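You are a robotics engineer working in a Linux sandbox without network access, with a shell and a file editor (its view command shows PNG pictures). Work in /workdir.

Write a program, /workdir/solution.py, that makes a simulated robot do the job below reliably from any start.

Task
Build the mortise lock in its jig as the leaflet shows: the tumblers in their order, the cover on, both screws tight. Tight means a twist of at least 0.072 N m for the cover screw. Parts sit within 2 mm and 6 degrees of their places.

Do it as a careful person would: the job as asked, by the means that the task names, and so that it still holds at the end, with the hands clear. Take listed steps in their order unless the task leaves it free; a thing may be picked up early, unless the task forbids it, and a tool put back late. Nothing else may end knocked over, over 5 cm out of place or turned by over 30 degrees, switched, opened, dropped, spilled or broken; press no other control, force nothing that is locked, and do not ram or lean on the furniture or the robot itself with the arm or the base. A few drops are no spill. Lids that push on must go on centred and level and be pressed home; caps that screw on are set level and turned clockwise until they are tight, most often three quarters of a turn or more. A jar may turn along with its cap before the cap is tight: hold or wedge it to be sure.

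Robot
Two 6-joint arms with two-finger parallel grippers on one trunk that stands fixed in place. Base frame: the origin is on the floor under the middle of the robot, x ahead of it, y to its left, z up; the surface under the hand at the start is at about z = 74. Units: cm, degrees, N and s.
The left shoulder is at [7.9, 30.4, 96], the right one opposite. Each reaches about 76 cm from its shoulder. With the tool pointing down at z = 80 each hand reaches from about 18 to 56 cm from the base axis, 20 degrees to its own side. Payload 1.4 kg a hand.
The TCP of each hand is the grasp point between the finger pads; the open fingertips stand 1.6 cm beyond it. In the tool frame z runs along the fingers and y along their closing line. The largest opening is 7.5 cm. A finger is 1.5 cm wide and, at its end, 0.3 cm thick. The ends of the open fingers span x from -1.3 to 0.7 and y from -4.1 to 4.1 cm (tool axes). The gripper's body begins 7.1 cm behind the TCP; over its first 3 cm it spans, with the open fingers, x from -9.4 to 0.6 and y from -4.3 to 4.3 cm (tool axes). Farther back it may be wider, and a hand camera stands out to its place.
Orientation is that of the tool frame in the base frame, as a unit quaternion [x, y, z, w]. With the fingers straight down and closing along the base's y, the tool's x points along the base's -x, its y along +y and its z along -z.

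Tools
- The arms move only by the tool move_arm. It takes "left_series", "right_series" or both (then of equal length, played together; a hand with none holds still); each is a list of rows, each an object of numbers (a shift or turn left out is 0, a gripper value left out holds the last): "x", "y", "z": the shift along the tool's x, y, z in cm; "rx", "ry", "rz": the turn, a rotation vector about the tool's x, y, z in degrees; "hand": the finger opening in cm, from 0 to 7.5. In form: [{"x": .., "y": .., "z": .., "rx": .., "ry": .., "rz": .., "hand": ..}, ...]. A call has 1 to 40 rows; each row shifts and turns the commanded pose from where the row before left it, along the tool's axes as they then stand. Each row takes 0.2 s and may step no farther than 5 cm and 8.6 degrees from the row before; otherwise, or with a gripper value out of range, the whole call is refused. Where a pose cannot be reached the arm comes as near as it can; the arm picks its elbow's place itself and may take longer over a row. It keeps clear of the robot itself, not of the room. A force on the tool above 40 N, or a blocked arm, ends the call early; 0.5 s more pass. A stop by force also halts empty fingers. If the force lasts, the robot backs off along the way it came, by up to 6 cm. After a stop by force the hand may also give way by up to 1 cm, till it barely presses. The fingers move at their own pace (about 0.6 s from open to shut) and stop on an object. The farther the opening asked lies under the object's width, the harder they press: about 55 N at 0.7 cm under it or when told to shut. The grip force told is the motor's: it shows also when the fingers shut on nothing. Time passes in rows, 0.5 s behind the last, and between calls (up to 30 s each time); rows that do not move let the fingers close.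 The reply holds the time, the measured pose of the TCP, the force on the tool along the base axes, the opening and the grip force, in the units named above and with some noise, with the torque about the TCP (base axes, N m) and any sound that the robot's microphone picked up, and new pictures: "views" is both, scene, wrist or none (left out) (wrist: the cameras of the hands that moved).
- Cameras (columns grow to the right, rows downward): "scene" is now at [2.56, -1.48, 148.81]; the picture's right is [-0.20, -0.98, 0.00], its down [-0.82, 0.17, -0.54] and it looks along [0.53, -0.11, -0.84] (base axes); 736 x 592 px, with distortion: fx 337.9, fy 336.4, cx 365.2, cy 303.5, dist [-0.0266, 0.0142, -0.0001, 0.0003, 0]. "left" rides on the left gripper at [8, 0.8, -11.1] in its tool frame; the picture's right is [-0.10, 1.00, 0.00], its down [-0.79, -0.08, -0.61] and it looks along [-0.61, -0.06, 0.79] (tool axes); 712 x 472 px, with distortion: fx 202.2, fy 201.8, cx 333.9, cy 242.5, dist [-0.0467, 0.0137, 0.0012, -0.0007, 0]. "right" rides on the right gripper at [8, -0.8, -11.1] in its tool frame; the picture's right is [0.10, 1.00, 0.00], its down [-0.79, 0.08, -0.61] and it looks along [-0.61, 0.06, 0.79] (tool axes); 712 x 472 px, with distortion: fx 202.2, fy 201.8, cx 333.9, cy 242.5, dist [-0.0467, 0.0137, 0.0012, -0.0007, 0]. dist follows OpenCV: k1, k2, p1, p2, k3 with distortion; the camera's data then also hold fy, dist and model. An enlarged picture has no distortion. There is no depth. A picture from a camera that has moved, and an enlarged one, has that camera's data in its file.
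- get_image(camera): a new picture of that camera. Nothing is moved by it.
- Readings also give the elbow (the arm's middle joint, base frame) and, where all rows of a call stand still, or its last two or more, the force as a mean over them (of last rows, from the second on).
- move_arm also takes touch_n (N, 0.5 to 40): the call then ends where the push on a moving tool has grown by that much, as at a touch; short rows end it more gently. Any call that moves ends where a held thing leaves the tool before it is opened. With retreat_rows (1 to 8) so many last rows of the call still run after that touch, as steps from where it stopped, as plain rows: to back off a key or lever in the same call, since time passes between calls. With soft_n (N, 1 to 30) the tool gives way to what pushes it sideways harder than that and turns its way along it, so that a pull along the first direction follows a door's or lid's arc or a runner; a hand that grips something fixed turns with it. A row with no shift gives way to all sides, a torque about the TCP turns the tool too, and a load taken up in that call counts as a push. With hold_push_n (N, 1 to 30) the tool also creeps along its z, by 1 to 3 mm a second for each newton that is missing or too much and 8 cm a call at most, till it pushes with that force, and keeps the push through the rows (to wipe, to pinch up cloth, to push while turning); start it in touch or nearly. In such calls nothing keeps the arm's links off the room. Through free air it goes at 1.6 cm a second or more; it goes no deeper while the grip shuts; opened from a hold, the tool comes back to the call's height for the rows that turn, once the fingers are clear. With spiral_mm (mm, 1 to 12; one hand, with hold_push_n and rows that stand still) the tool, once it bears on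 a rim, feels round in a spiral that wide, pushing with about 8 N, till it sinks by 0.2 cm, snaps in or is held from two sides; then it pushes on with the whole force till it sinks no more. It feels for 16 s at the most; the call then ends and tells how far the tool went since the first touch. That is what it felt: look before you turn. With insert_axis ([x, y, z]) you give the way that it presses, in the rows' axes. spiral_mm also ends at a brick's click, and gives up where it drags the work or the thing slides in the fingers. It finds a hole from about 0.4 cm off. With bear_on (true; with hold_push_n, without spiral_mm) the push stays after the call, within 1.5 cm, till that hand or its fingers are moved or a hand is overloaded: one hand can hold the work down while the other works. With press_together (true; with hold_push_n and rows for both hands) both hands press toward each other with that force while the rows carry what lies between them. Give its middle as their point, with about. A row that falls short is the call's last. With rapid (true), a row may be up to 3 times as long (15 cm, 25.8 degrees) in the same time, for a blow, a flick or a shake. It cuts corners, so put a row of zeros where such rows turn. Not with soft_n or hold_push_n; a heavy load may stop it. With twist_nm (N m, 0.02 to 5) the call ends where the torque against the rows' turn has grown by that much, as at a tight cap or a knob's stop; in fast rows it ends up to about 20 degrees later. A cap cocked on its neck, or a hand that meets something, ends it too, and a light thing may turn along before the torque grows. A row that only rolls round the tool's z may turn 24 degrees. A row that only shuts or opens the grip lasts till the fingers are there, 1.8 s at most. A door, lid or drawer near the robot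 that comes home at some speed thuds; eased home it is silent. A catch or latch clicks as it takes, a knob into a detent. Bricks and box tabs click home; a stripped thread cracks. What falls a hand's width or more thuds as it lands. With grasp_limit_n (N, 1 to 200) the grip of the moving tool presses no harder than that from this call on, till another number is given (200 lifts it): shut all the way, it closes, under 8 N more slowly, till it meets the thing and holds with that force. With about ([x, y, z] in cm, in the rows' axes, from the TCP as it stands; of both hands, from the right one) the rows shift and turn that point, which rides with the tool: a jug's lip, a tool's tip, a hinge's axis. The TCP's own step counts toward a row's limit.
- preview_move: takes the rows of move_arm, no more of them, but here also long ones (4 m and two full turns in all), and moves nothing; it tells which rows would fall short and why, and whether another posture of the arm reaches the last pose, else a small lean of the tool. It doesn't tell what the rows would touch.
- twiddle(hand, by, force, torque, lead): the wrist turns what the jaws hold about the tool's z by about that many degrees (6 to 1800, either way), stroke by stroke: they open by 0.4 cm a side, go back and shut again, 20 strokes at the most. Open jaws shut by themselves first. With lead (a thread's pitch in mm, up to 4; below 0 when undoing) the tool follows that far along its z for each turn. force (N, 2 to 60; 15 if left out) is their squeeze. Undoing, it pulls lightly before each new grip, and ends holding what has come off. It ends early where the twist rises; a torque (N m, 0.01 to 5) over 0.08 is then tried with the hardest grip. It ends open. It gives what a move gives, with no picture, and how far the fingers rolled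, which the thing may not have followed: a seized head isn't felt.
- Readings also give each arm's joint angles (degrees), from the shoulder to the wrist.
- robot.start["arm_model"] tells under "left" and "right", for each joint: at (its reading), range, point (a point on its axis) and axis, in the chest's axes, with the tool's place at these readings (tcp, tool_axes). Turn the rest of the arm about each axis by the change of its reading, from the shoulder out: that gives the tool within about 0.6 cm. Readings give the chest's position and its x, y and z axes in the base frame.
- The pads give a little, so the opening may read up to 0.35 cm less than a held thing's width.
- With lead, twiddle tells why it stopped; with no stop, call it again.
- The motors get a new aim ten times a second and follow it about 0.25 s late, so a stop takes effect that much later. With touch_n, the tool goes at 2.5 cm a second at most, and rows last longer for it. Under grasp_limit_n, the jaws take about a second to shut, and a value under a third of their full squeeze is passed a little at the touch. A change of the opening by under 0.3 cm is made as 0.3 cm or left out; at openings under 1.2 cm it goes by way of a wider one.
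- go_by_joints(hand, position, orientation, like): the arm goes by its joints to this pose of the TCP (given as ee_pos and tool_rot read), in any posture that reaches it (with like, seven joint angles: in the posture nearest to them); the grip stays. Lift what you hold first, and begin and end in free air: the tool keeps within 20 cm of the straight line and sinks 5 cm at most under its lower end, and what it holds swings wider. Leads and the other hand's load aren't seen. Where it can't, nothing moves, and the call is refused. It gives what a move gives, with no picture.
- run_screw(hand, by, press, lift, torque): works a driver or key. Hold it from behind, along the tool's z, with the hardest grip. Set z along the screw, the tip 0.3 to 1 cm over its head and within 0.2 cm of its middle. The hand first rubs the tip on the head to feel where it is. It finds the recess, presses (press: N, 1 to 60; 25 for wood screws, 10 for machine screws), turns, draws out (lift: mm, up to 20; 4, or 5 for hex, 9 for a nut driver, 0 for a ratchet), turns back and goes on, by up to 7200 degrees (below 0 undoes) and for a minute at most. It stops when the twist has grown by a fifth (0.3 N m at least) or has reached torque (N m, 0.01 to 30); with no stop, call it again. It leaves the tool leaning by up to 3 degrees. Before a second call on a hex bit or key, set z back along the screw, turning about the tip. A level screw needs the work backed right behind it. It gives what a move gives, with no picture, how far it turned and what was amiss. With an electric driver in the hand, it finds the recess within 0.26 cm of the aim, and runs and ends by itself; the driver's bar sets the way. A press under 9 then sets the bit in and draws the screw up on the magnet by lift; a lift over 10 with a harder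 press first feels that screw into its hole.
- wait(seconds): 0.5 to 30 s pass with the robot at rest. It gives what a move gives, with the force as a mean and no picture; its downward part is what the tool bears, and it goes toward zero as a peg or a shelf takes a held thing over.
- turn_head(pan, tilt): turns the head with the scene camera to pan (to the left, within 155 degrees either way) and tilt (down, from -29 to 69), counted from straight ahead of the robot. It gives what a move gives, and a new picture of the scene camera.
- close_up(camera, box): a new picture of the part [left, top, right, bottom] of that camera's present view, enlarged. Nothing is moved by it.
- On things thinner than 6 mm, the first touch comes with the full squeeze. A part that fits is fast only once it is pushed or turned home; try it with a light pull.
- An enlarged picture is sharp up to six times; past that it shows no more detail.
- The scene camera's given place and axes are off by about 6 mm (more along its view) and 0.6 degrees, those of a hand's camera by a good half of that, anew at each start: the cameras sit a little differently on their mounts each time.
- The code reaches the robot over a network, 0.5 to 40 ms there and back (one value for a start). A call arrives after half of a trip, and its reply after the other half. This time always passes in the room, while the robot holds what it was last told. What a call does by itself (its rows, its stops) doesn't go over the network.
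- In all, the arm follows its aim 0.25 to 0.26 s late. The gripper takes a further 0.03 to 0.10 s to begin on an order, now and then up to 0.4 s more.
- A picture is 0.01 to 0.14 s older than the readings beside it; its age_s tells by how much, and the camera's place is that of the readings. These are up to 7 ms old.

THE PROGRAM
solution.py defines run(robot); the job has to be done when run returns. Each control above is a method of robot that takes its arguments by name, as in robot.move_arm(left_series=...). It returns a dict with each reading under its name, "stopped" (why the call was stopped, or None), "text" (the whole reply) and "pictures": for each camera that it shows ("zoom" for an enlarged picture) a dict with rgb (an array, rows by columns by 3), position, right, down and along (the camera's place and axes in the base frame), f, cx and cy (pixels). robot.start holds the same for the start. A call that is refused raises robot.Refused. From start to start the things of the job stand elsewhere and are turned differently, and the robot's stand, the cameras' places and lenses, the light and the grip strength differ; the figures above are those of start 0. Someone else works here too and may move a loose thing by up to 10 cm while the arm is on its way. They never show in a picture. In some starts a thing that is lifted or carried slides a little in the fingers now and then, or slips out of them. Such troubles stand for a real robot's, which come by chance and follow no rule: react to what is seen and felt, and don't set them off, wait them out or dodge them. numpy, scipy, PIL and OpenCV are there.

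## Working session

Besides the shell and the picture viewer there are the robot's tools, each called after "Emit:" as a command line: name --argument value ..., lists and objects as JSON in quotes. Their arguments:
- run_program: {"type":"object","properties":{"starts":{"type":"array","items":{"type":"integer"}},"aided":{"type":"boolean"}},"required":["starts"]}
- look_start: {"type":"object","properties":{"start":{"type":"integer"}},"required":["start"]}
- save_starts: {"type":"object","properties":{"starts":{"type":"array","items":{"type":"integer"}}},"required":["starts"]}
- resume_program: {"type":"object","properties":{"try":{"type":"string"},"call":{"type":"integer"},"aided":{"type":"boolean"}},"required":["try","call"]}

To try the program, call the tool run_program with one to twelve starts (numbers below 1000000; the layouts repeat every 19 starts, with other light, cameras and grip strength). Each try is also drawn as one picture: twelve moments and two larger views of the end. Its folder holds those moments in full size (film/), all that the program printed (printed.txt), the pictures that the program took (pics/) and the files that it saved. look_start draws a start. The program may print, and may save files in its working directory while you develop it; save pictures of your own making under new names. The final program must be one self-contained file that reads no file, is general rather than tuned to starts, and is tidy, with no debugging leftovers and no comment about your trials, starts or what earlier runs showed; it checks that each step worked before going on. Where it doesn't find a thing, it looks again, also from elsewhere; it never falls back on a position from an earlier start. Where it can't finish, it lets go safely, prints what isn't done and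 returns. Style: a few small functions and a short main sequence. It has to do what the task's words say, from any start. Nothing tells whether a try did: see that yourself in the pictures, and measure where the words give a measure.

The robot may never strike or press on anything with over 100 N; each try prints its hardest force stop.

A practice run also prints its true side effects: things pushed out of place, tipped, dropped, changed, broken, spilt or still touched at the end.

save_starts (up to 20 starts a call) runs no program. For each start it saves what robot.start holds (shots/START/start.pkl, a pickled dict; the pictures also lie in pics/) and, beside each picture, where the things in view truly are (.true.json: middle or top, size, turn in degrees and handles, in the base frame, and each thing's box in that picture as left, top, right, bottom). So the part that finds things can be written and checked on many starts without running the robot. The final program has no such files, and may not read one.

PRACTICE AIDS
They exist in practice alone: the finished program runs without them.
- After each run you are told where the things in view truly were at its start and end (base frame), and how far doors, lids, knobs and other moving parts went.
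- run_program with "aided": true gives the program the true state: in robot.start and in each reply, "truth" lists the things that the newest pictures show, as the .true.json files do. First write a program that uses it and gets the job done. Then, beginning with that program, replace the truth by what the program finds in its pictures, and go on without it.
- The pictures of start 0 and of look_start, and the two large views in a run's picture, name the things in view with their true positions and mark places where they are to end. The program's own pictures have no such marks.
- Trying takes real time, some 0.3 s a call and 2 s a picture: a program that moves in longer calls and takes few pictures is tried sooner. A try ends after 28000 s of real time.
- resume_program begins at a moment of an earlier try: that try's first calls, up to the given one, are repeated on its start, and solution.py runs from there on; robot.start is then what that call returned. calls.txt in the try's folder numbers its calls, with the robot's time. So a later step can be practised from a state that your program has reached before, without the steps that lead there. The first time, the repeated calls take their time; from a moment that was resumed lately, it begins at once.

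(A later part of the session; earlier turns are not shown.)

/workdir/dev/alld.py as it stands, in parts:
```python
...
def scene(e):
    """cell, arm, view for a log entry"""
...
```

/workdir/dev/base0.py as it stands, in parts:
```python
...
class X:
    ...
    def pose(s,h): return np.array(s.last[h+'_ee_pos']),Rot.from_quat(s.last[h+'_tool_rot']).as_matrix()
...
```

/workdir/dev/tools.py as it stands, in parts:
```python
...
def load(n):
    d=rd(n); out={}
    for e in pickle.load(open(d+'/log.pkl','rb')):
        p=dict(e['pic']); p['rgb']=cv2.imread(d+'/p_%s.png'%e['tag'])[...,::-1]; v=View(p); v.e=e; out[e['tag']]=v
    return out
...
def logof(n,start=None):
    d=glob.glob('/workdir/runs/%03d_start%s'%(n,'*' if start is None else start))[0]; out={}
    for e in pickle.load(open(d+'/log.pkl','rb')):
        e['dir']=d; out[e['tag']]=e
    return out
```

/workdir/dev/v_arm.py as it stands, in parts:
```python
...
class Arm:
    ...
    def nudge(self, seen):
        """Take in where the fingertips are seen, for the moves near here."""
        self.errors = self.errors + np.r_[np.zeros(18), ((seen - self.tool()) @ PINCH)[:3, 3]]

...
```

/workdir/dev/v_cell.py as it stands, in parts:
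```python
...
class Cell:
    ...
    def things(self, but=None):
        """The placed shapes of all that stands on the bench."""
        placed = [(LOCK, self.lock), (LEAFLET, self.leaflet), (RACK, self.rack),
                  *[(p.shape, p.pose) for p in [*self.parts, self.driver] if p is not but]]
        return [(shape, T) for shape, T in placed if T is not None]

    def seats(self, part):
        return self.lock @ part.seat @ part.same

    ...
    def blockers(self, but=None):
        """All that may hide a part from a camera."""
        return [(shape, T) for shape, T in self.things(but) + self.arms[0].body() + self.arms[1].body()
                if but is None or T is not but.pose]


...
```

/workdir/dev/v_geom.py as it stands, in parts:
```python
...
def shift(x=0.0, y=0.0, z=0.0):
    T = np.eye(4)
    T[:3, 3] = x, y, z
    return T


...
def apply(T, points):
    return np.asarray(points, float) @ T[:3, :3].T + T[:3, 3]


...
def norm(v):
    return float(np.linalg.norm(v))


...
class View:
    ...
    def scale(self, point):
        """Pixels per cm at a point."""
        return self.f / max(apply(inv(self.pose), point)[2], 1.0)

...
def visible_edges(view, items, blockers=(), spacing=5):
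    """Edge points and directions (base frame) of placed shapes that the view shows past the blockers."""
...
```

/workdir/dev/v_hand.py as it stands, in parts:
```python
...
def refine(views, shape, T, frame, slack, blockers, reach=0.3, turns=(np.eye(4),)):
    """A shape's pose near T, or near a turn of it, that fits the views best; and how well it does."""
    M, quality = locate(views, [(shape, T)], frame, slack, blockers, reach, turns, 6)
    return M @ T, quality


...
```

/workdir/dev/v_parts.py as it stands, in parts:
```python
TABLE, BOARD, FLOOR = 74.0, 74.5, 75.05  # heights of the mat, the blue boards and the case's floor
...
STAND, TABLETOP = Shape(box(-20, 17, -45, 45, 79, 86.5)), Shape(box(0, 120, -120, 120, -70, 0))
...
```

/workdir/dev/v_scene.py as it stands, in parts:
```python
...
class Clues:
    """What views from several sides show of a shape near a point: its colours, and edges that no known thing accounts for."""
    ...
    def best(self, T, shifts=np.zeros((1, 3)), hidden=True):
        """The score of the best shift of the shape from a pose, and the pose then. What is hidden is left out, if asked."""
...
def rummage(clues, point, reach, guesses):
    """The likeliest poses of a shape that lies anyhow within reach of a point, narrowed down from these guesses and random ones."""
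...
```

```bash
cd /workdir/dev; cat v_arm.py v_parts.py v_case.py; cat t55.py
```

```text
# ---------------------------------------------------------------- the arms

PLAY = np.array([0.25, 0.9, 0.2, 0.15, 0.2, 0.15])  # how far friction makes each joint trail its command
TAKE_UP = np.array([1, 10, 3, 1, 1, 1])  # how much of that builds up for each degree that it turns
GIVE = np.array([0.5, 0.75, 0.75, 4.6, 4.6, 4.6])  # how many degrees each joint yields to 1 N m
RUN_UP = np.array([0.7, -2, -1, 1.3, 1.3, 1.3])
TUCKED = np.array([0, 0, 95, 80, 90, 0])
BERTH = 4.5  # the gap that the arms keep between them, to begin with
# What an arm's readings miss: joint offsets, give per N m, the gripper's seat, the shoulder's place.
USUAL_ERRORS = np.r_[np.zeros(6), 0, 0.08, 0.03, 0.45, 0.2, 0, np.zeros(9)]
ERROR_SPREAD = np.r_[np.full(6, 2.0), 0.01, 0.04, 0.05, 0.3, 0.3, 0.01, np.full(3, 0.1), np.full(3, 0.3), 2, 2, 0.2]


class Arm:
    """One arm with its camera. Poses are true ones, as far as the arm's errors are known."""

    def __init__(self, robot, side):
        self.robot, self.side, self.lens = robot, side, robot.start['pictures'][side]
        self.chain = Chain(robot.start['arm_model'][side], np.array(robot.start['chest position']))
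        self.read(robot.start)
        self.command, self.errors, self.fixes = self.q, USUAL_ERRORS, []
        self.eye = self.mount = inv(self.chain.pose(self.q)) @ camera_pose(self.lens)
        self.parked = TUCKED + np.eye(6)[0] * np.sign(self.chain.points[0, 1]) * 80
        _, shoulder, elbow, wrist, motor, _ = self.chain.points
        lines = np.linspace(shoulder, elbow, 6)[1:], np.linspace(elbow, wrist, 6), np.array([motor, motor - 3 * self.chain.axes[4]])
        self.limbs = [np.insert(line, 3, radius, 1) for line, radius in zip(lines, (4.5, 4.5, 3.7))]
        self.shells = [Shape(np.vstack([box(-r, r, -r, r, -r, r) * 0.88 + p for *p, r in limb[[0, -1]]])) for limb in self.limbs]
        self.load = []  # the shape in the fingers, with its pose in the tool frame
        self.unborne = 0  # how much of its weight the joints have yet to take up
        self.other, self.berth = None, BERTH

    def read(self, reply):
        T = shift(*reply[self.side + '_ee_pos'])
        T[:3, :3] = Rotation.from_quat(reply[self.side + '_tool_rot']).as_matrix()
        self.take_pose(T, self.chain.angles(reply[self.side + '_joint angles']))
        self.width = reply[self.side + '_gripper_width']

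    def take_pose(self, T, coarse):
        """Note the joint angles for a reading of the tool's pose, which is finer than theirs."""
        fine = self.chain.solve(T, coarse, 8)
        self.q = fine if np.isfinite(fine).all() else coarse

    def drive(self, rows, **options):
        """Play rows. Both arms take in the readings, for an arm at rest creeps too."""
        self.reply = self.robot.move_arm(**{self.side + '_series': rows}, **options)
        self.read(self.reply)
        self.other.read(self.reply)

    @property
    def tip(self):
        """The point that is steered with care: the pinch of the fingers, or the bit of a held driver."""
        return next((held @ TIP for shape, held in self.load if shape is DRIVER), PINCH)

    def bend(self, q, errors):
        return errors[:6] + errors[6:12] * self.chain.torques(q)

    def links(self, q=None, errors=None):
        q, errors = self.q if q is None else q, self.errors if errors is None else errors
        return shift(*errors[18:]) @ self.chain.links(q + self.bend(q, errors))

    def tool_at(self, links, errors=None):
        return links[..., 5, :, :] @ self.chain.tool @ as_pose((self.errors if errors is None else errors)[12:18])

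    def tool(self, q=None, errors=None):
        return self.tool_at(self.links(q, errors), errors)

    def joints_for(self, T, near=None, spare=0):
        q = self.chain.solve(shift(*-self.errors[18:]) @ T @ inv(as_pose(self.errors[12:18])), near, spare)
        return q - self.bend(q - self.bend(q, self.errors), self.errors)

    def learn(self, seen):
        """Take in that the tool is now seen at this pose, and explain all such sightings by the arm's errors."""
        self.fixes.append((self.q, inv(seen)))
        q, undo = map(np.array, zip(*self.fixes))

        def misfit(x):
            miss = as_six(undo @ self.tool(q, USUAL_ERRORS + x * ERROR_SPREAD)) / np.repeat([0.08, 0.2], 3)
            return np.r_[(miss / (1 + miss ** 2 / 9) ** 0.25).ravel(), x]
        self.errors = USUAL_ERRORS + least_squares(misfit, (self.errors - USUAL_ERRORS) / ERROR_SPREAD, ftol=1e-4).x * ERROR_SPREAD

    def nudge(self, seen):
        """Take in where the fingertips are seen, for the moves near here."""
        self.errors = self.errors + np.r_[np.zeros(18), ((seen - self.tool()) @ PINCH)[:3, 3]]

    def hand(self, T=None):
        """The gripper's shapes, placed."""
        T = self.tool() if T is None else T
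        return [(FINGERS[0], T @ shift(y=self.width / 2)), (FINGERS[1], T @ shift(y=-self.width / 2)), (PALM, T)]

    def body(self, q=None):
        """All of the arm's shapes and its load, placed."""
        links = self.links(q)
        T = self.tool_at(links)
        return [*self.hand(T), (CAMERA, T), *zip(self.shells, links[1:]), *[(shape, T @ held) for shape, held in self.load]]

    def balls(self, q, width=None, loaded=True):
        """The gripper, the limbs and the load as balls, for each of a stack of joint angles."""
        links = self.links(q)
        T, limbs = self.tool_at(links), [carry(links[..., k, :, :], limb) for k, limb in enumerate(self.limbs, 1)]
        load = [carry(T @ held, shape.points) for shape, held in self.load * loaded]
        return np.concatenate([carry(T, gripper_balls(self.width if width is None else width)), *limbs, *load], -2)

    def follow(self, path, hand=None, touching=False, **options):
        """Lead the joints through path, a row for each entry, commanding them ahead by their play."""
        lead, last, rows = np.clip(self.command - self.q, -PLAY, PLAY), self.q, []
        for q in path:
            lead, last = np.clip(lead + TAKE_UP * (q - last), -PLAY, PLAY), q
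            rows += self.rows(self.command, q + lead)
            self.command = q + lead
        if hand is not None:
            rows[0]['hand'] = float(hand)
        for i in range(0, len(rows), 40):
            self.drive(rows[i:i + 40], **options)
            crowded = 'meet the other arm' in self.reply['text']
            if crowded or self.reply['stopped']:
                say('  BLOCKED',self.reply['text'][:700]) # DEBUG
                self.command, self.berth = self.q, self.berth + 1.5 * crowded
                raise Blocked('the %s arm was stopped: %s' % (self.side, self.reply['stopped'] or 'the other one is near'))
        if not touching:
            self.command = self.q + lead

    def rows(self, a, b):
        step = as_six(inv(self.chain.pose(a)) @ self.chain.pose(b))
        if norm(step[:3]) > 4.8 or norm(step[3:]) > 8.3 or np.abs(b - a).max() > 10:
            return self.rows(a, (a + b) / 2) + self.rows((a + b) / 2, b)
        return [dict(zip(('x', 'y', 'z', 'rx', 'ry', 'rz'), map(float, step)))]

    def glide(self, *stops, pace=3.5, **options):
        """Go through joint angles in turn, easing out of the start and into the end; pace is in cm a row."""
        stops = np.array([self.q, *stops])
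        fine = np.vstack([np.linspace(a, b, 12, endpoint=False) for a, b in zip(stops, stops[1:])] + [stops[-1]])
        T = self.chain.pose(fine)
        steps = as_six(inv(T[:-1]) @ T[1:])
        way = np.r_[0, np.cumsum(np.maximum(np.linalg.norm(steps[:, :3], axis=1), np.linalg.norm(steps[:, 3:], axis=1) / 1.8))]
        t = np.linspace(0, 1, int(1.25 * way[-1] / pace) + 3)[1:]
        t = way[-1] * (t + t * t * (3 - 2 * t)) / 2
        self.follow(np.stack([np.interp(t, way, joint) for joint in fine.T], 1), **options)

    def reach(self, T):
        q = self.joints_for(T, self.q, 4.5)
        if not np.isfinite(q).all():
            raise Setback('the %s arm cannot reach there' % self.side)
        return q

    def move(self, T, pace=1.0, **options):
        """A short, nearly straight move of the tool."""
        self.glide(self.reach(T), pace=pace, **options)

    def lift(self, height, **options):
        """Straight up or, where the joints don't allow that, up by the shoulder alone."""
        q = self.joints_for(shift(z=height) @ self.tool(), self.q, 4.5)
        self.glide(q if np.isfinite(q).all() else self.q + np.eye(6)[1] * height / self.levers()[1, 2], pace=1.0, **options)

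    def levers(self):
        """How the tip moves for a degree of each joint."""
        T, axes, points = self.chain.joints(self.q)
        return np.radians(np.cross(axes, (T @ self.tip)[:3, 3] - points))

    def settle(self, T, sideways, upright, above=0.0, tries=6):
        """Come to rest with the tip this near to a pose, or above it on the arc along which the shoulder lowers it there.

        The joints stick, so each try begins with a run-up that leaves their friction the same. Tells whether it got there.
        """
        for gain in [1] + [0.55] * (tries - 1) + [0]:
            miss, arc = ((T - self.tool()) @ self.tip)[:3, 3], self.levers()[1]
            aside = miss[:2] - (above > 0) * arc[:2] * miss[2] / arc[2]
            if not gain or norm(aside) < sideways and abs(miss[2] + above) < upright and norm(rotvec(inv(T) @ self.tool())) < 1.2:
                return norm(aside) < 2 * sideways
            goal = self.q + gain * (self.reach(shift(*arc * above / arc[2]) @ T) - self.q)
            self.follow(goal + np.outer([1, 1, 0.7, 0.45, 0.25, 0.1, 0], RUN_UP))

    def press(self, *stages, sink=0.0):
        """Sink by the shoulder alone, then aim at each pose in turn while pushing with the force that goes with it."""
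        levers = self.levers()
        stops = [self.q - np.eye(6)[1] * sink / levers[1, 2]]
        stops += [self.reach(T) + GIVE * np.degrees(levers @ force) / 100 for T, force in stages]
        ramps = [np.linspace(a, b, 5)[1:] for a, b in zip(stops, stops[1:])]
        self.follow(np.vstack([np.linspace(self.q, stops[0], int(abs(sink) / 0.65) + 2)[1:], stops[0], *ramps]), touching=True)

    def bear(self, weight):
        """Have the joints carry that much more weight at the tip from now on."""
        self.press((self.tool(), (0, 0, weight)))
        self.command = self.q

    def grip(self, width, force=200):
        self.drive([{'hand': float(width)}], grasp_limit_n=force)

    def look(self, point, radius):
        """An enlarged picture of what lies within radius of a point."""
        frame = frame_around(self.lens, apply(inv(self.tool() @ self.eye), point), radius)
        picture = self.robot.close_up(camera=self.side, box=frame)['pictures']['zoom']
        self.take_pose(camera_pose(picture) @ inv(self.mount), self.q)
        return View(picture, self.tool() @ self.eye)


class Setback(Exception):
    """A step did not come off."""


class Blocked(Setback):
    """An arm was stopped on its way, and has gone slack."""


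def gripper_balls(width):
    return BALLS[:, :4] + np.multiply.outer(width, np.outer(BALLS[:, 4], [0, 1, 0, 0]))


def frame_around(lens, point, radius):
    """The part of a camera's picture that shows the surroundings of a point given in its own frame."""
    flat, size = point[:2] / max(point[2], 1), np.array(lens['rgb'].shape[1::-1])
    flat = flat * np.polyval([lens['dist'][1], lens['dist'][0], 1], min(flat @ flat, 3))
    half = size / 2 / np.clip(size[1] / 2 * point[2] / radius / lens['f'], 1.1, 6)
    middle = np.clip(flat * lens['f'] + [lens['cx'], lens['cy']], half, size - half)
    return [int(v) for v in np.r_[middle - half, middle + half]]

TABLE, BOARD, FLOOR = 74.0, 74.5, 75.05  # heights of the mat, the blue boards and the case's floor


def sticker(x0, x1, y0, y1, z):
    return box(x0, x1, y0, y1, z, z + 0.002)


def tumbler(neck, colour):
    outline = [(x, s * y) for x, y in ((-4.4, 0.6), (-4, 1.1), (-2, 1.1), (0, 0.8), (0.4, 0.69), (0.69, 0.4), (0.8, 0))
               for s in (-1, 1)]
    z = 0.278, 0.28
    return Shape((plate(outline, *z), disc(0, 0, 0.335, *z, 16), box(-3.73, -2.98, -0.365, 0.365, *z),
                  box(-2.98, -2.5, neck - 0.15, neck + 0.15, *z), box(-2.5, -1.8, -0.6, 0.6, *z)), colours=colour)


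SWITCH = Shape(box(-1, 1, -0.5, 0.5, 0, 1.3), box(-0.8, -0.4, -0.2, 0.2, 1.3, 1.43), colours='green red')
MOTOR = Shape(plate(rounded(-0.2, 1.4, -0.9, 0.9, 0.15), 0, 1.3), plate(rounded(-1.4, -0.2, -0.89, 0.89, 0.22), 0, 1.16),
              disc(0.8, 0, 0.3, 1.3, 1.42, 12), sticker(-1.15, -0.45, -0.6, 0.6, 1.16), colours='steel black gold white')
LATCH = Shape(np.array([(x, y, z) for y in (-1.2, 1.2) for x, z in ((0, 0), (0, 1.45), (-2.18, 1.45), (-3.3, 0.2), (-3.3, 0))]),
              box(0, 4.41, -0.345, 0.345, 0, 0.64), box(4.41, 4.8, -1, 1, 0, 1.35), colours='gold grey')
SPRING = Shape(rod((0.6, -1.4), (0.6, 1.4)) + [0, 0, 0.6], colours='dark')
FOLLOWER = Shape(disc(0, 0, 1.135, 0.6, 1.85), disc(0, 0, 0.8, 0, 0.6),
                 (lathe(0, 0, (0.8, 1.85), (0.8, 2.11), (0.715, 2.2)), box(-0.5, 0.5, -0.5, 0.5, 2.19, 2.2)),
                 plate([(-0.48, 1), (0.48, 1), (0.215, 3.58), (-0.215, 3.58)], 1.13, 1.65), colours='gold')
CAM = Shape((disc(0, 0, 0.8, 0, 1.43), disc(0, 0, 0.335, 0, 1.43, 12)), box(-0.33, 0.33, -1.8, -0.7, 0, 0.61), colours='red')
ROCKER = Shape((disc(0, 0, 0.745, 0, 1.43), disc(0, 0, 0.335, 0, 1.43, 12)),
               plate([(-0.33, 0.65), (0.33, 0.65), (0.3, 2.71), (0, 3), (-0.3, 2.71)], 0, 0.5), colours='dark')
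DEADBOLT = Shape(box(-3.4, 0, -1.7, 1.7, 0, 1.47), box(1.61, 2.11, -0.25, 0.25, 0.27, 1.45),
                 (box(0, 6.4, -1.5, 1.5, 0.268, 0.27), box(4.86, 5.88, -0.33, 0.33, 0.268, 0.27)))
COVER = Shape((plate(rounded(-4.88, 4.9, -8.8, 8.8, 0.33), 0.198, 0.2),
               *[disc(x, y, r, 0.198, 0.2, 12) for (x, y), r in zip([*SCREW_HOLES, (3.7, 7.8), (2.2, -4.6)], (0.3, 0.3, 0.34, 0.34))]),
              (disc(1, 1.6, 1.34, 0.2, 1.39), disc(1, 1.6, 0.835, 0.2, 1.39)), sticker(-3.42, -1.01, -6.02, -1, 0.2),
              colours='grey grey white')
# A screw that lies on the bench looks thinner than it is, for its flanks mirror the ground.
SCREW, SCREW_GLINT = (Shape(lathe(0, 0, (shank - 0.06, 0), (shank, 0.1), (shank, 1.4), sides=12), disc(0, 0, head, 1.4, 1.76, 12))
                      for shank, head in ((0.235, 0.44), (0.2, 0.37)))
RECESS = 0, 0, 1.76  # the mouth of a screw's recess
RACK_BLOCK = Shape(box(-3.5, 3.5, -13.7, 5.3, -7, 0), colours='gold')
LOCK = Shape(*JIG.clouds[:1], *CASE.clouds, *JIG.clouds[1:], colours=' '.join(JIG.colours[:1] + CASE.colours + JIG.colours[1:]))
STAND, TABLETOP = Shape(box(-20, 17, -45, 45, 79, 86.5)), Shape(box(0, 120, -120, 120, -70, 0))
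OUT_OF_REACH = Shape(box(73, 120, -120, 120, 0, 0.1))

# The driver's frame lies in its top, the rack's in the mouth of the driver's hole.
TIP = shift(z=-22.25)
BIT = Shape(disc(0, 0, 0.335, -19.85, -13.4, 12), lathe(0, 0, (0.295, -19.85), (0.295, -21.55), (0.07, -22.25), sides=12))
DRIVER = Shape(np.vstack([plate(rounded(-2.1, 2.1, -2.1, 2.1, 0.6), -10.3, -0.45), plate(rounded(-1.7, 1.7, -1.7, 1.7, 0.25), -10.75, 0)]),
               lathe(0, 0, (1.43, -10.75), (1.43, -12.6), (0.65, -13.4)), *BIT.clouds,
               box(-3.05, 2.05, -0.38, 0.38, -12.18, -11.34), *[box(-1.3, 1.3, y, y + 0.002, -9.38, -2.97) for y in (-2.102, 2.1)],
               colours='red black grey grey red black')
RACK = Shape((box(-3.5, 3.5, -13.7, 5.3, -7, 0), disc(0, 0, 0.52, -6, 0, 12)),
             lathe(0, -8.2, (1, 2.3), (1.6, 10), (1.16, 12.5), sides=12), colours='gold')
LEAFLET_FOOT = Shape(apply(turn(y=31), box(0, 0.3, -21, 21, 0, 5)) + [0, 0, 0.2])
LEAFLET = Shape(apply(turn(y=31), box(0, 0.3, -21, 21, 0, 30)) + [0, 0, 0.2], box(0, 19, -21, 21, 0, 0.3))

# The gripper, in the tool frame. A finger is given by cuts (z, x0, x1, y0, y1); its y counts from its pad.
FINGER_CUTS = np.array([(-5, -9.4, 0.45, 0.3, 2.4), (-3, -6, 0.44, 0.11, 1.54), (-1.14, -3.3, 0.44, 0.05, 0.76), (1.6, -0.72, 0.4, 0.01, 0.28)])
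FINGERS = [Shape(*[np.vstack([box(*cut[1:], cut[0], cut[0])[::2] for cut in FINGER_CUTS[k:k + 2]]) * [1, s, 1] for k in range(3)])
           for s in (1, -1)]
PALM = Shape(box(-9.6, 0.5, -4.5, 4.5, -8.2, -5), disc(-4.4, 0, 3.2, -27, -8.2, 8))
CAMERA = Shape(np.vstack([box(7, 9.8, -2, 2, -13.1, -10.3), box(-2, -1, -1, 1, -13, -11)]))
PINCH = shift(-0.15, 0, 1.3)

# For keeping clear of things the gripper is a set of balls (x, y, z, radius, share of the opening).
BALLS = np.array([
    *[(x, s * y, z, 0.13, s / 2) for z, count in [*product((1.47, -1.14, -2, -3, -4, -5), [5]), *product(np.arange(1.3, -1, -0.17), [2])]
      for x0, x1, y0, y1 in [[np.interp(z, FINGER_CUTS[:, 0], column) for column in FINGER_CUTS.T[1:]]]
      for x, y, s in product(np.linspace(x0 + 0.15, x1 - 0.12, count), (y0 + 0.13, y1 - 0.13), (1, -1))],
    *[(x, y, -6.6, 1.9, 0) for x, y in product((-8.3, -5.8, -3.3, -0.8), (-3.3, 0, 3.3))],
    *[(-4.4, 0, z, 3.6, 0) for z in (-10, -14, -18, -22, -25)], (4, 0, -12, 1.2, 0), (8.4, -0.8, -11.7, 1.7, 0), (8.4, 0.8, -11.7, 1.7, 0)])


# ---------------------------------------------------------------- the lock
# The lock's frame lies in the middle of the case's floor: x to the back wall, y to the latch end, z up.

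def rounded(x0, x1, y0, y1, r):
    middles = (x1 - r, y1 - r), (x0 + r, y1 - r), (x0 + r, y0 + r), (x1 - r, y0 + r)
    return [(x + r * np.cos(a), y + r * np.sin(a))
            for k, (x, y) in enumerate(middles) for a in np.linspace(k, k + 1, 4) * np.pi / 2]


def pocket(x, y, a, b, wall):
    return box(x - a - wall, x + a + wall, y - b - wall, y + b + wall, 0, 0.4), box(x - a, x + a, y - b, y + b, 0, 0.4)


def pin(x, y, r, height):
    return lathe(x, y, (r, 0), (r, height - 0.7 * r), (0.62 * r, height), sides=16)


SCREW_HOLES = (-3.8, 7.9), (3.8, -7.9)
CASE = Shape(
    box(-5.2, 4.9, -8.8, 8.8, -0.25, 0), box(4.65, 4.9, -8.8, 8.8, 0, 1.6),
    box(-4.9, 4.9, 8.55, 8.8, 0, 1.6), box(-4.9, 4.9, -8.8, -8.55, 0, 1.6),
    *[box(-4.9, -4.65, a, b, 0, 1.6) for a, b in ((-8.8, -6.35), (-2.85, 4.55), (7.05, 8.8))],
    *[box(-5.2, -4.9, a, b, -0.25, 1.83) for a, b in ((-11.8, -6.35), (-2.85, 4.55), (7.05, 11.8))],
    pocket(-2.7, 2.2, 1.45, 0.95, 0.2), pocket(-1.2, -7.4, 1.05, 0.55, 0.17),
    (disc(1, 1.6, 1.2, 0, 0.25), disc(1, 1.6, 0.86, 0, 0.25)),
    *[box(0.2, 1.15, y - 0.3, y + 0.3, 0, 0.7) for y in (5.1, 6.5)],
    *[box(2.2, 4.2, y - 0.15, y + 0.15, 0, 0.35) for y in (5.0, 6.6)],
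    *[(disc(x, y, 0.55, 0, 1.62), disc(x, y, 0.23, 0.5, 1.62)) for x, y in SCREW_HOLES],
    pin(3.7, 7.8, 0.3, 2.25), pin(2.2, -4.6, 0.3, 2.25), pin(3.4, -1.2, 0.3, 1.6), pin(-2.4, -1, 0.3, 1.6),
    *[pin(x, y, 0.145, 0.75) for x, y in ((-2.95, -2.2), (-1.85, -2.2), (2.85, 0.8), (3.95, 0.8))])
JIG = Shape(
    plate(rounded(-6.2, 6.2, -13.2, 13.2, 0.5), -1.05, -0.27),
    *[disc(x, y, 0.38, -0.27, -0.07, 8) for x in (-2.5, 5) for y in (-11.8, 11.8)], box(4.97, 5.77, -9.67, 9.67, -0.27, 0.5),
    *[box(-4, 5.77, s * 8.88, s * 9.67, -0.27, 0.5) for s in (-1, 1)],
    *[box(-6.02, -5.27, s * 8, s * 11.6, -0.27, 0.53) for s in (-1, 1)], colours='grey ' * 5 + 'blue')
from alld import *
import alld,re
alld.say=lambda *a: None
np.set_printoptions(precision=2,suppress=True,linewidth=200)
cases=[(68,'150','0207l,0208r',[3,4,5,6,7,10,12]),(68,'150','0212l,0213r',[3,6,9,12]),(56,'126','0172l,0173r',[3,4,6,7,9,10]),(56,'126','0195r,0196l',[3]),(56,'105','0076r,0077l',[0,1,2,3,6,12]),(56,'105','1299r,1300l',[8,9,10,12]),(54,'86','0372r,0373l',[4,6,8])]
for n,s,tags,I in cases[int(sys.argv[1])::2]:
    L=logof(n,s); views=[]
    for t in tags.split(','):
        c,a,v=scene(L[t]); v.pose=L[t]['anchored']; views.append(v); a.nudge(v.pose@inv(a.eye))
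        if len(views)==1: a0=a
    c.arms[a0.side=='right'].errors=a0.errors
    for i in I:
        p=c.parts[i]; point=np.r_[L[t]['point'][:2],c.lock[2,3]+1]; reach=min(max(L[t]['radius']-c.parts[I[0]].shape.radius,2),9)
        t0=time.time(); cl=Clues(views,p.shape,point,c.blockers(but=p)); G=rummage(cl,point,reach,[c.seats(p)[0]])
        fits=[refine(views, p.shape, T, shift(*apply(T, p.shape.middle)), (0.2, 0.2, 0.2, 4, 4, 4), cl.known, 0.1) for T in G]
        T=max(fits,key=lambda f:cl.best(f[0])[0])[0]; N=sum(np.sqrt(len(visible_edges(v,[(p.shape,T)],cl.known,.12*v.scale(point))[0])) for v in views)
        print(s,tags[:4],p.name,'TRUE'*(i==I[0]),'r%.0f %.0fs'%(reach,time.time()-t0),*['%.1f>%.1f q%.2f'%(cl.best(g)[0],cl.best(T)[0],q) for g,(T,q) in zip(G,fits)],'mean %.2f'%(cl.best(T)[0]/N),apply(inv(c.lock)@T,p.shape.middle),flush=True)
```

```bash
cd /workdir/dev; cat > t56.py <<'E'
from alld import *
import alld,re
alld.say=lambda *a: None
np.set_printoptions(precision=2,suppress=True,linewidth=200)
cases=[(68,'150','0207l,0208r',[3,4,5,6,7,10,12]),(68,'150','0212l,0213r',[3,6,9,12]),(56,'126','0172l,0173r',[3,4,6,7,9,10]),(56,'126','0195r,0196l',[3]),(56,'105','0076r,0077l',[0,1,2,3,6,12]),(56,'105','1299r,1300l',[8,9,10,12]),(54,'86','0372r,0373l',[4,6,8])]
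def setup(n,s,tags):
    L=logof(n,s); views=[]
    for t in tags.split(','):
        c,a,v=scene(L[t]); v.pose=L[t]['anchored']; views.append(v); a.nudge(v.pose@inv(a.eye))
        if len(views)==1: a0=a
    c.arms[a0.side=='right'].errors=a0.errors
    return c,views,np.r_[L[t]['point'][:2],c.lock[2,3]+1],L[t]['radius']
if __name__=='__main__':
  out=[]
  for n,s,tags,I in cases[int(sys.argv[1])::2]:
    c,views,point,radius=setup(n,s,tags)
    for i in I:
        p=c.parts[i]; reach=min(max(radius-c.parts[I[0]].shape.radius,2),9)
        t0=time.time(); cl=Clues(views,p.shape,point,c.blockers(but=p)); G=rummage(cl,point,reach,[c.seats(p)[0]])
        fits=[refine(views, p.shape, T, shift(*apply(T, p.shape.middle)), (0.2, 0.2, 0.2, 4, 4, 4), cl.known, 0.1) for T in G]
        out.append((n,s,tags,i,i==I[0],G,fits))
        print(s,tags[:4],p.name,'%.0f'%(time.time()-t0),flush=True)
  pickle.dump(out,open('/tmp/t56_%s.pkl'%sys.argv[1],'wb'))
E
export OMP_NUM_THREADS=1 OPENBLAS_NUM_THREADS=1; (python3 t56.py 0 > /tmp/o0 2>&1 &  python3 t56.py 1 > /tmp/o1 2>&1; wait); cat /tmp/o0 /tmp/o1 | tr '\n' ';'
```

```text
150 0207 spring 40;150 0207 follower 43;150 0207 cam 37;150 0207 rocker 40;150 0207 deadbolt 41;150 0207 steel tumbler 42;150 0207 left screw 31;126 0172 spring 11;126 0172 follower 13;126 0172 rocker 12;126 0172 deadbolt 16;126 0172 black tumbler 14;126 0172 steel tumbler 13;105 0076 switch 12;105 0076 motor 13;105 0076 latch 14;105 0076 spring 12;105 0076 rocker 13;105 0076 left screw 10;86 0372 follower 10;86 0372 rocker 9;86 0372 brass tumbler 10;150 0212 spring 9;150 0212 rocker 8;150 0212 black tumbler 9;150 0212 left screw 7;126 0195 spring 8;105 1299 brass tumbler 25;105 1299 black tumbler 23;105 1299 steel tumbler 23;105 1299 left screw 22;
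```

```bash
cd /workdir/dev; cat v_drive.py; cat x_log.py x_log2.py; cat alld.py
```

```text
# ---------------------------------------------------------------- driving the screws

DRIVEN = 0.4  # how high a screw's tip is in the lock once its head bears on the cover
CLEAR = 8.2  # how far the driver is raised to clear its rack
WEIGHT = 4.6  # the driver's, in N
PRESSES = 14  # how often the driver is tried on one screw


def ease_of_driving(cell, arm, screw, G):
    """ease for each turn of the driver over a screw (rows) and each grasp on it (columns)."""
    poses = cell.lock @ shift(*screw.seat[:2, 3], -1) @ inv(TIP) @ screw.same
    return ease(cell, arm, cell.driver, poses[:, None], G, np.full(len(G), 4.2))


def plan_driver(cell):
    """The best arm and grasp for the driver."""
    driver = cell.driver
    G, widths, _ = driver.grasps
    merit = np.array([ease(cell, arm, driver, driver.pose, G, widths + driver.opening)
                      + sum(ease_of_driving(cell, arm, screw, G).max(0) for screw in cell.screws) for arm in cell.arms])
    if not np.isfinite(merit).any():
        raise Setback('the driver cannot be reached')
    side, k = np.unravel_index(merit.argmax(), merit.shape)
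    return cell.arms[side], G[k]


def sight_driver(cell, arm, view=None):
    """Note how the driver sits in the fingers, where it turns easily about their closing line; returns its pose."""
    held = arm.load[0][1]
    arm.load = [(DRIVER, shift(held[0, 3], 0, held[2, 3]) @ turn(y=np.degrees(np.arctan2(held[0, 2], held[2, 2]))))]
    return check_load(cell, arm, cell.driver, [view or arm.look(*load_view(arm))], (0, -5, 5, -10, 10, -16, 16),
                      (0.15, 0.01, 0.15, 0.1, 5, 0.1))


def leave_driver(arm):
    """Open the hand and take it off the driver: back along the fingers or, where the arm can't do that, up."""
    arm.grip(7.5)
    arm.load = []
    try:
        arm.move(arm.tool() @ shift(z=-10), pace=2)
    except Setback:
        arm.lift(10)


def take_driver(cell):
    """Close in on the driver, looking twice, and grip it. Returns the arm."""
    driver = cell.driver
    if driver.pose is None:
        take_stock(cell)
    arm, G = plan_driver(cell)
    travel(cell, arm, arm.joints_for(driver.pose @ G @ shift(z=-10)), hand=7.5)
    for reach, back in (3, 4), (1, 0):
        T, quality = refine([arm.look(driver.middle, 11)], DRIVER, driver.pose, shift(*driver.middle), (1, 1, 0.5, 1.5, 1.5, 5),
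                            cell.blockers(but=driver), reach)
        if quality < 0.55:
            driver.pose = None
            raise Setback('the driver is not where it was')
        driver.pose = T
        arm.move(T @ G @ shift(z=-back), pace=2)
    arm.move(T @ G)
    arm.grip(0)
    if abs(arm.width - 4.2) > 0.3:
        leave_driver(arm)
        raise Setback('the fingers did not close on the driver')
    arm.load, arm.unborne, driver.pose, driver.origin = [(DRIVER, inv(arm.tool()) @ T)], WEIGHT, None, T
    return arm


def draw_out(cell, arm):
    """Draw the held driver straight up out of its rack. It binds there unless the wrist is braced for its weight."""
    driver, last = cell.driver, -np.inf
    for _ in range(18):
        height = (arm.tool() - tool_for(arm, driver.origin))[2, 3]
        say('  draw',arm.unborne,((arm.tool()-tool_for(arm,driver.origin))@arm.tip)[:3,3],rotvec(arm.tool()@inv(tool_for(arm,driver.origin))),arm.reply[arm.side+'_ft_force'],arm.reply[arm.side+'_ft_torque']) # DEBUG
        if height > CLEAR - 0.6 and (sight_driver(cell, arm) - driver.origin)[2, 3] > driver.entry + 0.8:
            driver.origin = None
            return
        try:
            if arm.unborne:
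                arm.bear(arm.unborne)
                arm.unborne = 0
                continue
            if height < min(last + 0.3, driver.entry):
                arm.move(arm.tool() @ turn(y=-2))
            arm.move(tool_for(arm, driver.origin, min(height + 0.8 + height / 5, CLEAR + 0.2)))
            last = height
        except Blocked:
            arm.unborne = WEIGHT / 2
    raise Setback('the driver does not come out of its rack')


def sight_bit(cell, arm, screw):
    """Let the other camera look at the bit and the screw from two sides, and note where both are."""
    other, head, driver = arm.other, apply(screw.pose, RECESS), arm.tool() @ arm.load[0][1]
    views = watch(cell, [other], head + [0, 0, 1.5], 4.5)
    post_observer(cell, arm, arm.q, np.linspace(head - [0, 0, 0.3], head + [0, 0, 4], 5), views[0].pose[:3, 3])
    views += watch(cell, [other], head + [0, 0, 1.5], 4.5)
    fits = [refine(views, DRIVER, driver, driver @ TIP, (0.5, 0.5, 0.4, 0.7, 0.7, 0.5), cell.things(), reach) for reach in (0.8, 2)]
    seen, quality = max(fits, key=lambda f: f[1])
    if quality < 0.55:
        raise Setback('the bit is not to be seen')
    arm.nudge(shift(*((seen - driver) @ TIP)[:3, 3]) @ arm.tool())
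    tips = [cell.lock @ shift(*screw.seat[:2, 3], DRIVEN + z) for z in (0, 0.25, 0.5, 0.75)]
    fits = [refine(views, SCREW, T, T, (0.05, 0.05, 0.12, 4, 4, 1), cell.blockers(but=screw), 0.1) for T in tips]
    fits.append(refine(views, SCREW, tips[-1], tips[-1], (0.1, 0.1, 0.2, 8, 8, 1), cell.blockers(but=screw), 0.3, LEANS[:9]))
    screw.pose = max(fits, key=lambda f: f[1])[0]


def run_in(arm, bit_at, depth):
    """Set the bit in and press, which starts the driver, while the screw goes in by depth. Tells whether the clutch clicked."""
    arm.press((bit_at(-0.3), (0, 0, -2)), (bit_at(-0.45 - depth), (0, 0, -12.5)), sink=(arm.tool() - bit_at(-0.1))[2, 3])
    heard = arm.reply['text']
    for _ in range(4):
        if 'click' not in heard:
            arm.drive([{}] * 12)
            heard += arm.reply['text']
    say('  drive','click' in heard,heard.count('clock'),((arm.tool()-bit_at(0))@arm.tip)[:3,3],rotvec(arm.tool()@inv(bit_at(0))),arm.reply[arm.side+'_ft_force']) # DEBUG
    arm.follow(np.linspace(arm.command, arm.q, 4))
    heard += arm.reply['text']
    bit = arm.tool() @ arm.tip
    arm.move(shift(*bit[:3, 3]) @ turn(z=6) @ shift(*-bit[:3, 3]) @ arm.tool())  # untwisted, the bit lets go of the head
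    arm.lift(0.6)
    arm.lift(1.2)
    return 'click' in heard


def tighten(cell, arm, screw):
    """Press the driver onto a screw, if this hold on it allows that, till its clutch clicks and the head bears on the cover."""
    def bit_at(height):
        return tool_for(arm, shift(*apply(screw.pose, RECESS)) @ inv(TIP) @ rotation, height)
    merit = ease_of_driving(cell, arm, screw, inv(arm.load[0][1])[None])[:, 0]
    if not np.isfinite(merit).any():
        return
    rotation, clicked = turn(z=yaw_of(cell.lock)) @ screw.same[merit.argmax()], False
    travel(cell, arm, arm.joints_for(bit_at(3.5), spare=3))
    post_observer(cell, arm, arm.reach(bit_at(1.3)), apply(screw.pose, np.linspace((0, 0, 1.5), (0, 0, 6), 5)))
    while True:
        sight_driver(cell, arm)
        arm.settle(bit_at(0), 0.25, 0.3, above=1.3)
        sight_bit(cell, arm, screw)
        say('  screw',as_six(inv(cell.lock)@screw.pose),as_six(arm.load[0][1])) # DEBUG
        depth = (inv(cell.lock) @ screw.pose)[2, 3] - DRIVEN
        screw.tight, screw.presses = clicked and depth < 0.15, screw.presses + 1
        if screw.tight or screw.presses > PRESSES:
            return arm.move(bit_at(3.5))
        if arm.settle(bit_at(0), 0.08, 0.22, above=0.4, tries=12):
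            clicked = run_in(arm, bit_at, max(depth, 0))
        else:
            arm.lift(1.5)


def find_hole(cell, arm):
    """Look at the rack from a step back, and feel for its hole with the bit, which slides forward as it lands."""
    driver = cell.driver
    travel(cell, arm, arm.joints_for(tool_for(arm, cell.rack @ shift(x=-10) @ driver.seat, CLEAR + 0.5)))
    view = arm.look(apply(cell.rack, (0, -3, 3)), 12)
    sight_driver(cell, arm, view)
    rack, quality = refine([view], RACK, cell.rack, cell.rack, (1, 1, 0.1, 0.5, 0.5, 5), arm.body(), 3)
    if quality < 0.45:
        raise Setback('the rack is not to be seen')
    cell.rack = rack
    for angle, distance in [(0, 0), *product(range(0, 360, 60), [0.55]), *product(range(0, 360, 30), [1.1])]:
        home = shift(*apply(turn(z=angle), (distance, 0, 0)) + rack[:3, 3] - [0.25, 0, 0]) @ turn(z=yaw_of(rack)) @ driver.seat
        arm.move(tool_for(arm, home, CLEAR), pace=2)
        arm.settle(tool_for(arm, home, driver.entry), 0.15, 0.3, above=0.6)
        for depth, sink in (2, 1.0), (3, 0):
            arm.press((tool_for(arm, home, driver.entry - depth), (0, 0, -0.5)), sink=sink)
            miss = ((arm.tool() - tool_for(arm, home, driver.entry)) @ arm.tip)[:3, 3]
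            say('  rack',miss) # DEBUG
            if miss[2] < -1.2:
                driver.origin = home
                return
            if norm(miss[:2]) > 0.7:
                break
        arm.follow([arm.q])
    raise Setback('the driver does not go into its rack')


def put_driver_back(cell, arm):
    """Lower the driver into its rack, and let go."""
    driver = cell.driver
    if driver.origin is None:
        find_hole(cell, arm)
    for height in np.arange((arm.tool() - tool_for(arm, driver.origin))[2, 3] - 1, -1.4, -1.2):
        arm.move(tool_for(arm, driver.origin, max(height, -0.2)))
        say('  lower',((arm.tool()-tool_for(arm,driver.origin))@arm.tip)[:3,3],rotvec(arm.tool()@inv(tool_for(arm,driver.origin)))) # DEBUG
    arm.bear(-WEIGHT / 2)
    driver.pose = driver.origin
    leave_driver(arm)


import sys,pickle,time,builtins,traceback
np.set_printoptions(suppress=True,linewidth=200,precision=2)
LOG=[]; CELL=[None]; T0=time.time()
def keep(v,tag,**k):
    LOG.append(dict(tag=tag,f=v.f,centre=v.centre,pose=v.pose,**k)); v.tag=tag
    cv2.imwrite('p_%s.jpg'%tag,v.rgb[...,::-1],[cv2.IMWRITE_JPEG_QUALITY,97])
    return v
def snap():
    c=CELL[0]
    return dict(lock=c.lock,leaflet=c.leaflet,rack=c.rack,rests=[s.corners for s,_ in c.rests],parts=[(p.pose,p.done) for p in c.parts+[c.driver]],
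        arms=[dict(q=a.q,command=a.command,width=a.width,errors=a.errors,eye=a.eye,fixes=list(a.fixes),load=[([p.shape for p in c.parts+[c.driver]].index(s),h) for s,h in a.load]) for a in c.arms],calls=NCALL[0])
def restore(c,s,move=True):
    c.lock,c.leaflet,c.rack=s['lock'],s['leaflet'],s['rack']; c.rests=[(Shape(x),np.eye(4)) for x in s['rests']]
    if c.rack is not None: c.driver.pose=c.rack@c.driver.seat
    for p,(T,d) in zip(c.parts+[c.driver],s['parts']): p.pose,p.done=T,d
    for a,d in zip(c.arms,s['arms']):
        a.q,a.command,a.width,a.errors,a.eye,a.fixes=d['q'],d['command'],d['width'],d['errors'],d['eye'],d['fixes']; a.load=[((c.parts+[c.driver])[i].shape,h) for i,h in d['load']]
    if c.arms[0].fixes: c.stand=shift(*np.mean([(inv(undo)-a.chain.pose(q))[:3,3] for a in c.arms for q,undo in a.fixes],0))
NCALL=[0]
class Counting:
    def __init__(s,r): s.r=r; s.start=r.start; s.Refused=r.Refused
    def __getattr__(s,n):
        f=getattr(s.r,n)
        def g(*a,**k):
            NCALL[0]+=1; out=f(*a,**k)
            if out.get('stopped'): say('  STOPPED',n,out['stopped'])
            return out
        return g
def trace(): return ' < '.join('%s:%d'%(f.name,f.lineno) for f in traceback.extract_tb(sys.exc_info()[2])[::-1] if f.name!='g')+' '+repr(sys.exc_info()[1])
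def save():
    pickle.dump(LOG,open('log.pkl','wb'))
OUT=open('log.txt','w')
def say(*a): builtins.print('[%d %.0fs]'%(NCALL[0],time.time()-T0),*a,file=OUT,flush=True)
_look=Arm.look
def look(self,point,radius):
    return keep(_look(self,point,radius),'%04d%s'%(NCALL[0],self.side[0]),state=snap(),point=point,radius=radius)
Arm.look=look
_survey=survey
def survey(robot): return keep(_survey(robot),'%04dtop'%NCALL[0],state=snap())
_init=Cell.__init__
def init(self,robot):
    _init(self,Counting(robot)); CELL[0]=self
    pickle.dump(dict(robot.start,pictures={k:dict(p,rgb=np.zeros(p['rgb'].shape[:2]+(0,))) for k,p in robot.start['pictures'].items()}),open('start.pkl','wb'))
Cell.__init__=init
_vol=view_of_lock
def view_of_lock(cell,arm,point,radius,*a,**k):
    before=arm.tool()@arm.eye; v,q=_vol(cell,arm,point,radius,*a,**k)
    say('lock',v.tag,'q %.2f'%q,as_six(shift(*-np.array(point))@v.pose@inv(before)@shift(*point))); LOG[-1]['anchored']=v.pose
    return v,q
_ff=find_fingers
def find_fingers(arm):
    e=arm.eye; _ff(arm); say('eye',as_six(arm.eye@inv(e)))


def traced(name,show):
    f=globals()[name]
    def g(*a,**k):
        t=time.time(); out=f(*a,**k)
        try: say(name,*show(out,*a,**k))
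        except Exception as e: say(name,'??',repr(e))
        return out
    globals()[name]=g
def tilt_of(T): return np.degrees(np.arccos(np.clip(abs(T[2,2]),0,1)))
def gdesc(T):
    h=np.degrees(np.arctan2(-T[0,1],T[1,1])); return 'h%.0f t%.0f'%(h,np.degrees(np.arcsin(T[0,2]*np.cos(np.radians(h))+T[1,2]*np.sin(np.radians(h)))))
traced('choose_move',lambda o,c,p,*a,**k:[p.name,None] if o is None else [p.name,o[0].side,'w',o[2],'pick',gdesc(p.pose@o[1]),'place',gdesc(o[3]@o[1]),'e%.0f'%o[0].joints_for(o[3]@o[1])[2]])
def fitted(v,s,T):
    if s is RACK: return 'rack'
    for e in LOG[-4:]:
        if e['tag'] in [x.tag for x in v]: e['fitted']=[([p.shape for p in CELL[0].parts+[CELL[0].driver]].index(SCREW if s is SCREW_GLINT else s),T)]
    return ','.join(x.tag for x in v)
traced('refine',lambda o,v,s,T,*a,**k:[fitted(v,s,o[0]),'q %.2f'%o[1],as_six(shift(*-apply(T,s.middle))@o[0]@inv(T)@shift(*apply(T,s.middle)))])
traced('spot',lambda o,c,a,p,*r:[p.name,o,*([p.middle,'yaw %.0f'%yaw_of(p.pose),'down',-p.pose[2,:3]] if o else [])])
traced('seated',lambda o,p,T,s,*a:[o,len(a)>2 and 'c' or '',as_six(shift(*-apply(s,p.shape.middle))@T@inv(s)@shift(*apply(s,p.shape.middle)))])
traced('post_observer',lambda o,c,a,q,m,*e:[gdesc(a.other.tool()),((a.other.tool()@a.other.eye)[:3,3]-m.mean(0)).round(),'own',((a.tool(q)@a.eye)[:3,3]-m.mean(0)).round()])
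_settle=Arm.settle
def settle(self,T,*a,**k):
    seq=[]; f=self.follow
    def g(path,*b,**kk):
        r=f(path,*b,**kk); seq.append(','.join('%.0f'%x for x in ((self.tool()-T)@self.tip)[:3,3]*100)); return r
    self.follow=g
    try: r=_settle(self,T,*a,**k)
    finally: del self.follow
    say('  settle',' '.join(seq)); return r
Arm.settle=settle
_grip=Arm.grip
def grip(self,w,*a,**k):
    _grip(self,w,*a,**k); say('  grip',round(w,2),self.width,self.reply[self.side+'_gripper_force'])
Arm.grip=grip
def mark(tag): LOG.append(dict(tag=tag,state=snap())); say('=====',tag); save()
def resumed(robot,n,tag,start='*'):
    import glob
    cell=Cell.__new__(Cell); d=glob.glob('/workdir/runs/%03d_start%s'%(n,start))[0]
    class R: start=pickle.load(open(d+'/start.pkl','rb'))
    _init(cell,R); CELL[0]=cell; cell.robot=Counting(robot); pickle.dump(R.start,open('start.pkl','wb'))
    L={e['tag']:e for e in pickle.load(open(d+'/log.pkl','rb'))}; restore(cell,L[tag]['state']); NCALL[0]=L[tag]['state']['calls']
    for a in cell.arms: a.robot=cell.robot
    e=[e for t,e in L.items() if t.endswith('top')][-1]
    cell.top=keep(View(dict(rgb=cv2.imread(d+'/p_%s.jpg'%e['tag'])[...,::-1],f=e['f'],cx=e['centre'][0],cy=e['centre'][1]),e['pose']),e['tag'],state=snap())
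    return cell
from tools import *
for n in 'v_geom v_case v_parts v_chain v_arm v_scene v_kit v_cell v_hand v_drive v_job'.split():
    if os.path.exists('/workdir/dev/'+n+'.py'): exec(compile(open('/workdir/dev/'+n+'.py').read(),n,'exec'))
import tools; tools.View=View
def restore(c,s):
    c.lock,c.leaflet,c.rack=s['lock'],s['leaflet'],s['rack']; c.rests=[(Shape(x),np.eye(4)) for x in s['rests']]
    if c.rack is not None: c.driver.pose=c.rack@c.driver.seat
    for p,(T,d) in zip(c.parts+[c.driver],s['parts']): p.pose,p.done=T,d
    for a,d in zip(c.arms,s['arms']):
        a.q,a.command,a.width,a.errors,a.eye,a.fixes=d['q'],d['command'],d['width'],d['errors'],d['eye'],d['fixes']; a.load=[((c.parts+[c.driver])[i].shape,h) for i,h in d['load']]
    if c.arms[0].fixes: c.stand=shift(*np.mean([(inv(undo)-a.chain.pose(q))[:3,3] for a in c.arms for q,undo in a.fixes],0))
def scene(e):
    """cell, arm, view for a log entry"""
    class R: start=pickle.load(open('/workdir/shots/0/start.pkl','rb'))
    if os.path.exists(e['dir']+'/start.pkl'): R.start=pickle.load(open(e['dir']+'/start.pkl','rb'))
    c=Cell(R); restore(c,e['state'])
    if 'f' not in e: return c,None,None
    v=View(dict(rgb=cv2.imread(e['dir']+'/p_%s.jpg'%e['tag'])[...,::-1],f=e['f'],cx=e['centre'][0],cy=e['centre'][1]),e['pose'])
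    a=c.arms[e['tag'][-1]=='r']; a.look=lambda *x: v
    return c,a,v
```

```bash
cd /workdir/dev; cat > t57.py <<'E'
from t56 import *
def depth(shape,points):
    def beyond(planes): return (points@planes[:,:3].T+planes[:,3]).max(1)
    return np.max([np.min([-beyond(body),*map(beyond,holes)],0) for body,*holes in shape.pieces],0)
def skin(shape,n=1500):
    rng=np.random.default_rng(0); L=np.linalg.norm(np.diff(shape.corners[shape.ends],axis=1)[:,0],axis=1)
    e=rng.choice(len(L),n,p=L/L.sum()); t=rng.random((n,1)); return shape.corners[shape.ends[e,0]]*t+shape.corners[shape.ends[e,1]]*(1-t)
def overlap(shape,T,items):
    return max(max(depth(s,apply(inv(U)@T,np.vstack([skin(shape),shape.inside]))).max(),depth(shape,apply(inv(T)@U,skin(s))).max()) for s,U in items)
D=pickle.load(open('/tmp/t56_0.pkl','rb'))+pickle.load(open('/tmp/t56_1.pkl','rb'))
last=None
for n,s,tags,i,true,G,fits in D:
    if tags!=last: c,views,point,radius=setup(n,s,tags); last=tags
    p=c.parts[i]; cl=Clues(views,p.shape,point,c.blockers(but=p)); items=[(TABLETOP,shift(z=TABLE))]+c.things(but=p)
    row=[]
    for g,(T,q) in zip(G,fits):
        N=[len(visible_edges(v,[(p.shape,T)],cl.known,.12*v.scale(point))[0]) for v in views]; N0=[len(visible_edges(v,[(p.shape,T)],(),.12*v.scale(point))[0]) for v in views]
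        sc=cl.best(T)[0]
        if q>.55 and max(sc,cl.best(g)[0])>4: row.append('%.1f>%.1f q%.2f m%.2f vis%.2f ov%.2f |'%(cl.best(g)[0],sc,q,sc/np.sqrt(N).sum(),sum(N)/sum(N0),overlap(p.shape,T,items)))
    print(s,tags[:4],p.name[:8].ljust(8),'TRUE' if true else '    ',*row)
E
python3 t57.py
```

```text
150 0207 spring   TRUE 6.7>7.4 q0.87 m0.40 vis0.93 ov0.11 | 7.9>7.5 q0.87 m0.41 vis0.95 ov0.09 | 7.5>6.4 q0.87 m0.36 vis0.90 ov0.12 |
150 0207 follower      4.9>1.2 q0.62 m0.05 vis0.62 ov0.72 |
150 0207 cam          
150 0207 rocker        5.1>4.2 q0.65 m0.26 vis0.42 ov0.39 |
150 0207 deadbolt     
150 0207 steel tu      12.0>10.7 q0.63 m0.30 vis1.00 ov-0.97 | 11.9>10.7 q0.64 m0.30 vis1.00 ov-0.96 | 11.4>10.2 q0.64 m0.29 vis1.00 ov-1.13 |
150 0207 left scr      5.6>2.2 q0.65 m0.12 vis1.00 ov-1.15 | 5.5>4.7 q0.55 m0.32 vis1.00 ov-0.22 | 4.0>0.0 q0.60 m0.00 vis1.00 ov-1.27 |
126 0172 spring   TRUE 9.4>7.5 q0.72 m0.38 vis1.00 ov-0.01 | 9.3>6.5 q0.69 m0.33 vis1.00 ov-0.01 | 8.7>6.5 q0.73 m0.33 vis1.00 ov0.02 |
126 0172 follower     
126 0172 rocker        6.4>6.3 q0.59 m0.44 vis0.29 ov0.41 | 6.5>2.4 q0.56 m0.16 vis0.48 ov0.39 |
126 0172 deadbolt     
126 0172 black tu     
126 0172 steel tu     
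105 0076 switch   TRUE 6.3>6.2 q0.82 m0.31 vis0.85 ov-0.00 | 6.3>6.3 q0.84 m0.31 vis0.84 ov-0.00 | 5.7>6.2 q0.75 m0.30 vis0.88 ov-0.00 |
105 0076 motor        
105 0076 latch        
105 0076 spring       
105 0076 rocker       
105 0076 left scr     
86 0372 follower TRUE 12.5>13.1 q0.81 m0.36 vis0.95 ov0.12 | 9.3>13.1 q0.82 m0.36 vis0.94 ov0.12 | 9.0>11.2 q0.60 m0.31 vis0.92 ov0.14 |
86 0372 rocker       
86 0372 brass tu     
150 0212 spring   TRUE 12.2>11.9 q0.67 m0.61 vis0.98 ov0.02 | 12.1>11.7 q0.69 m0.60 vis0.96 ov0.07 | 11.7>11.4 q0.69 m0.58 vis0.98 ov0.12 |
150 0212 rocker        4.8>3.6 q0.56 m0.19 vis0.61 ov0.58 |
150 0212 black tu     
150 0212 left scr      4.4>3.8 q0.69 m0.21 vis0.96 ov0.14 |
126 0195 spring   TRUE 7.2>7.9 q0.78 m0.42 vis0.95 ov0.04 | 7.6>7.6 q0.76 m0.41 vis0.94 ov0.12 | 7.6>7.5 q0.76 m0.40 vis0.94 ov0.12 |
105 1299 brass tu TRUE 11.7>11.6 q0.90 m0.33 vis1.00 ov-0.09 | 10.2>9.8 q0.86 m0.29 vis1.00 ov-0.11 | 9.3>10.6 q0.87 m0.30 vis1.00 ov-0.10 |
105 1299 black tu      11.4>7.7 q0.88 m0.34 vis0.52 ov0.56 | 9.2>6.4 q0.88 m0.45 vis0.34 ov0.61 | 9.1>0.4 q0.86 m0.02 vis0.44 ov0.96 |
105 1299 steel tu      8.7>2.3 q0.93 m0.23 vis0.08 ov1.24 |
105 1299 left scr     
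```

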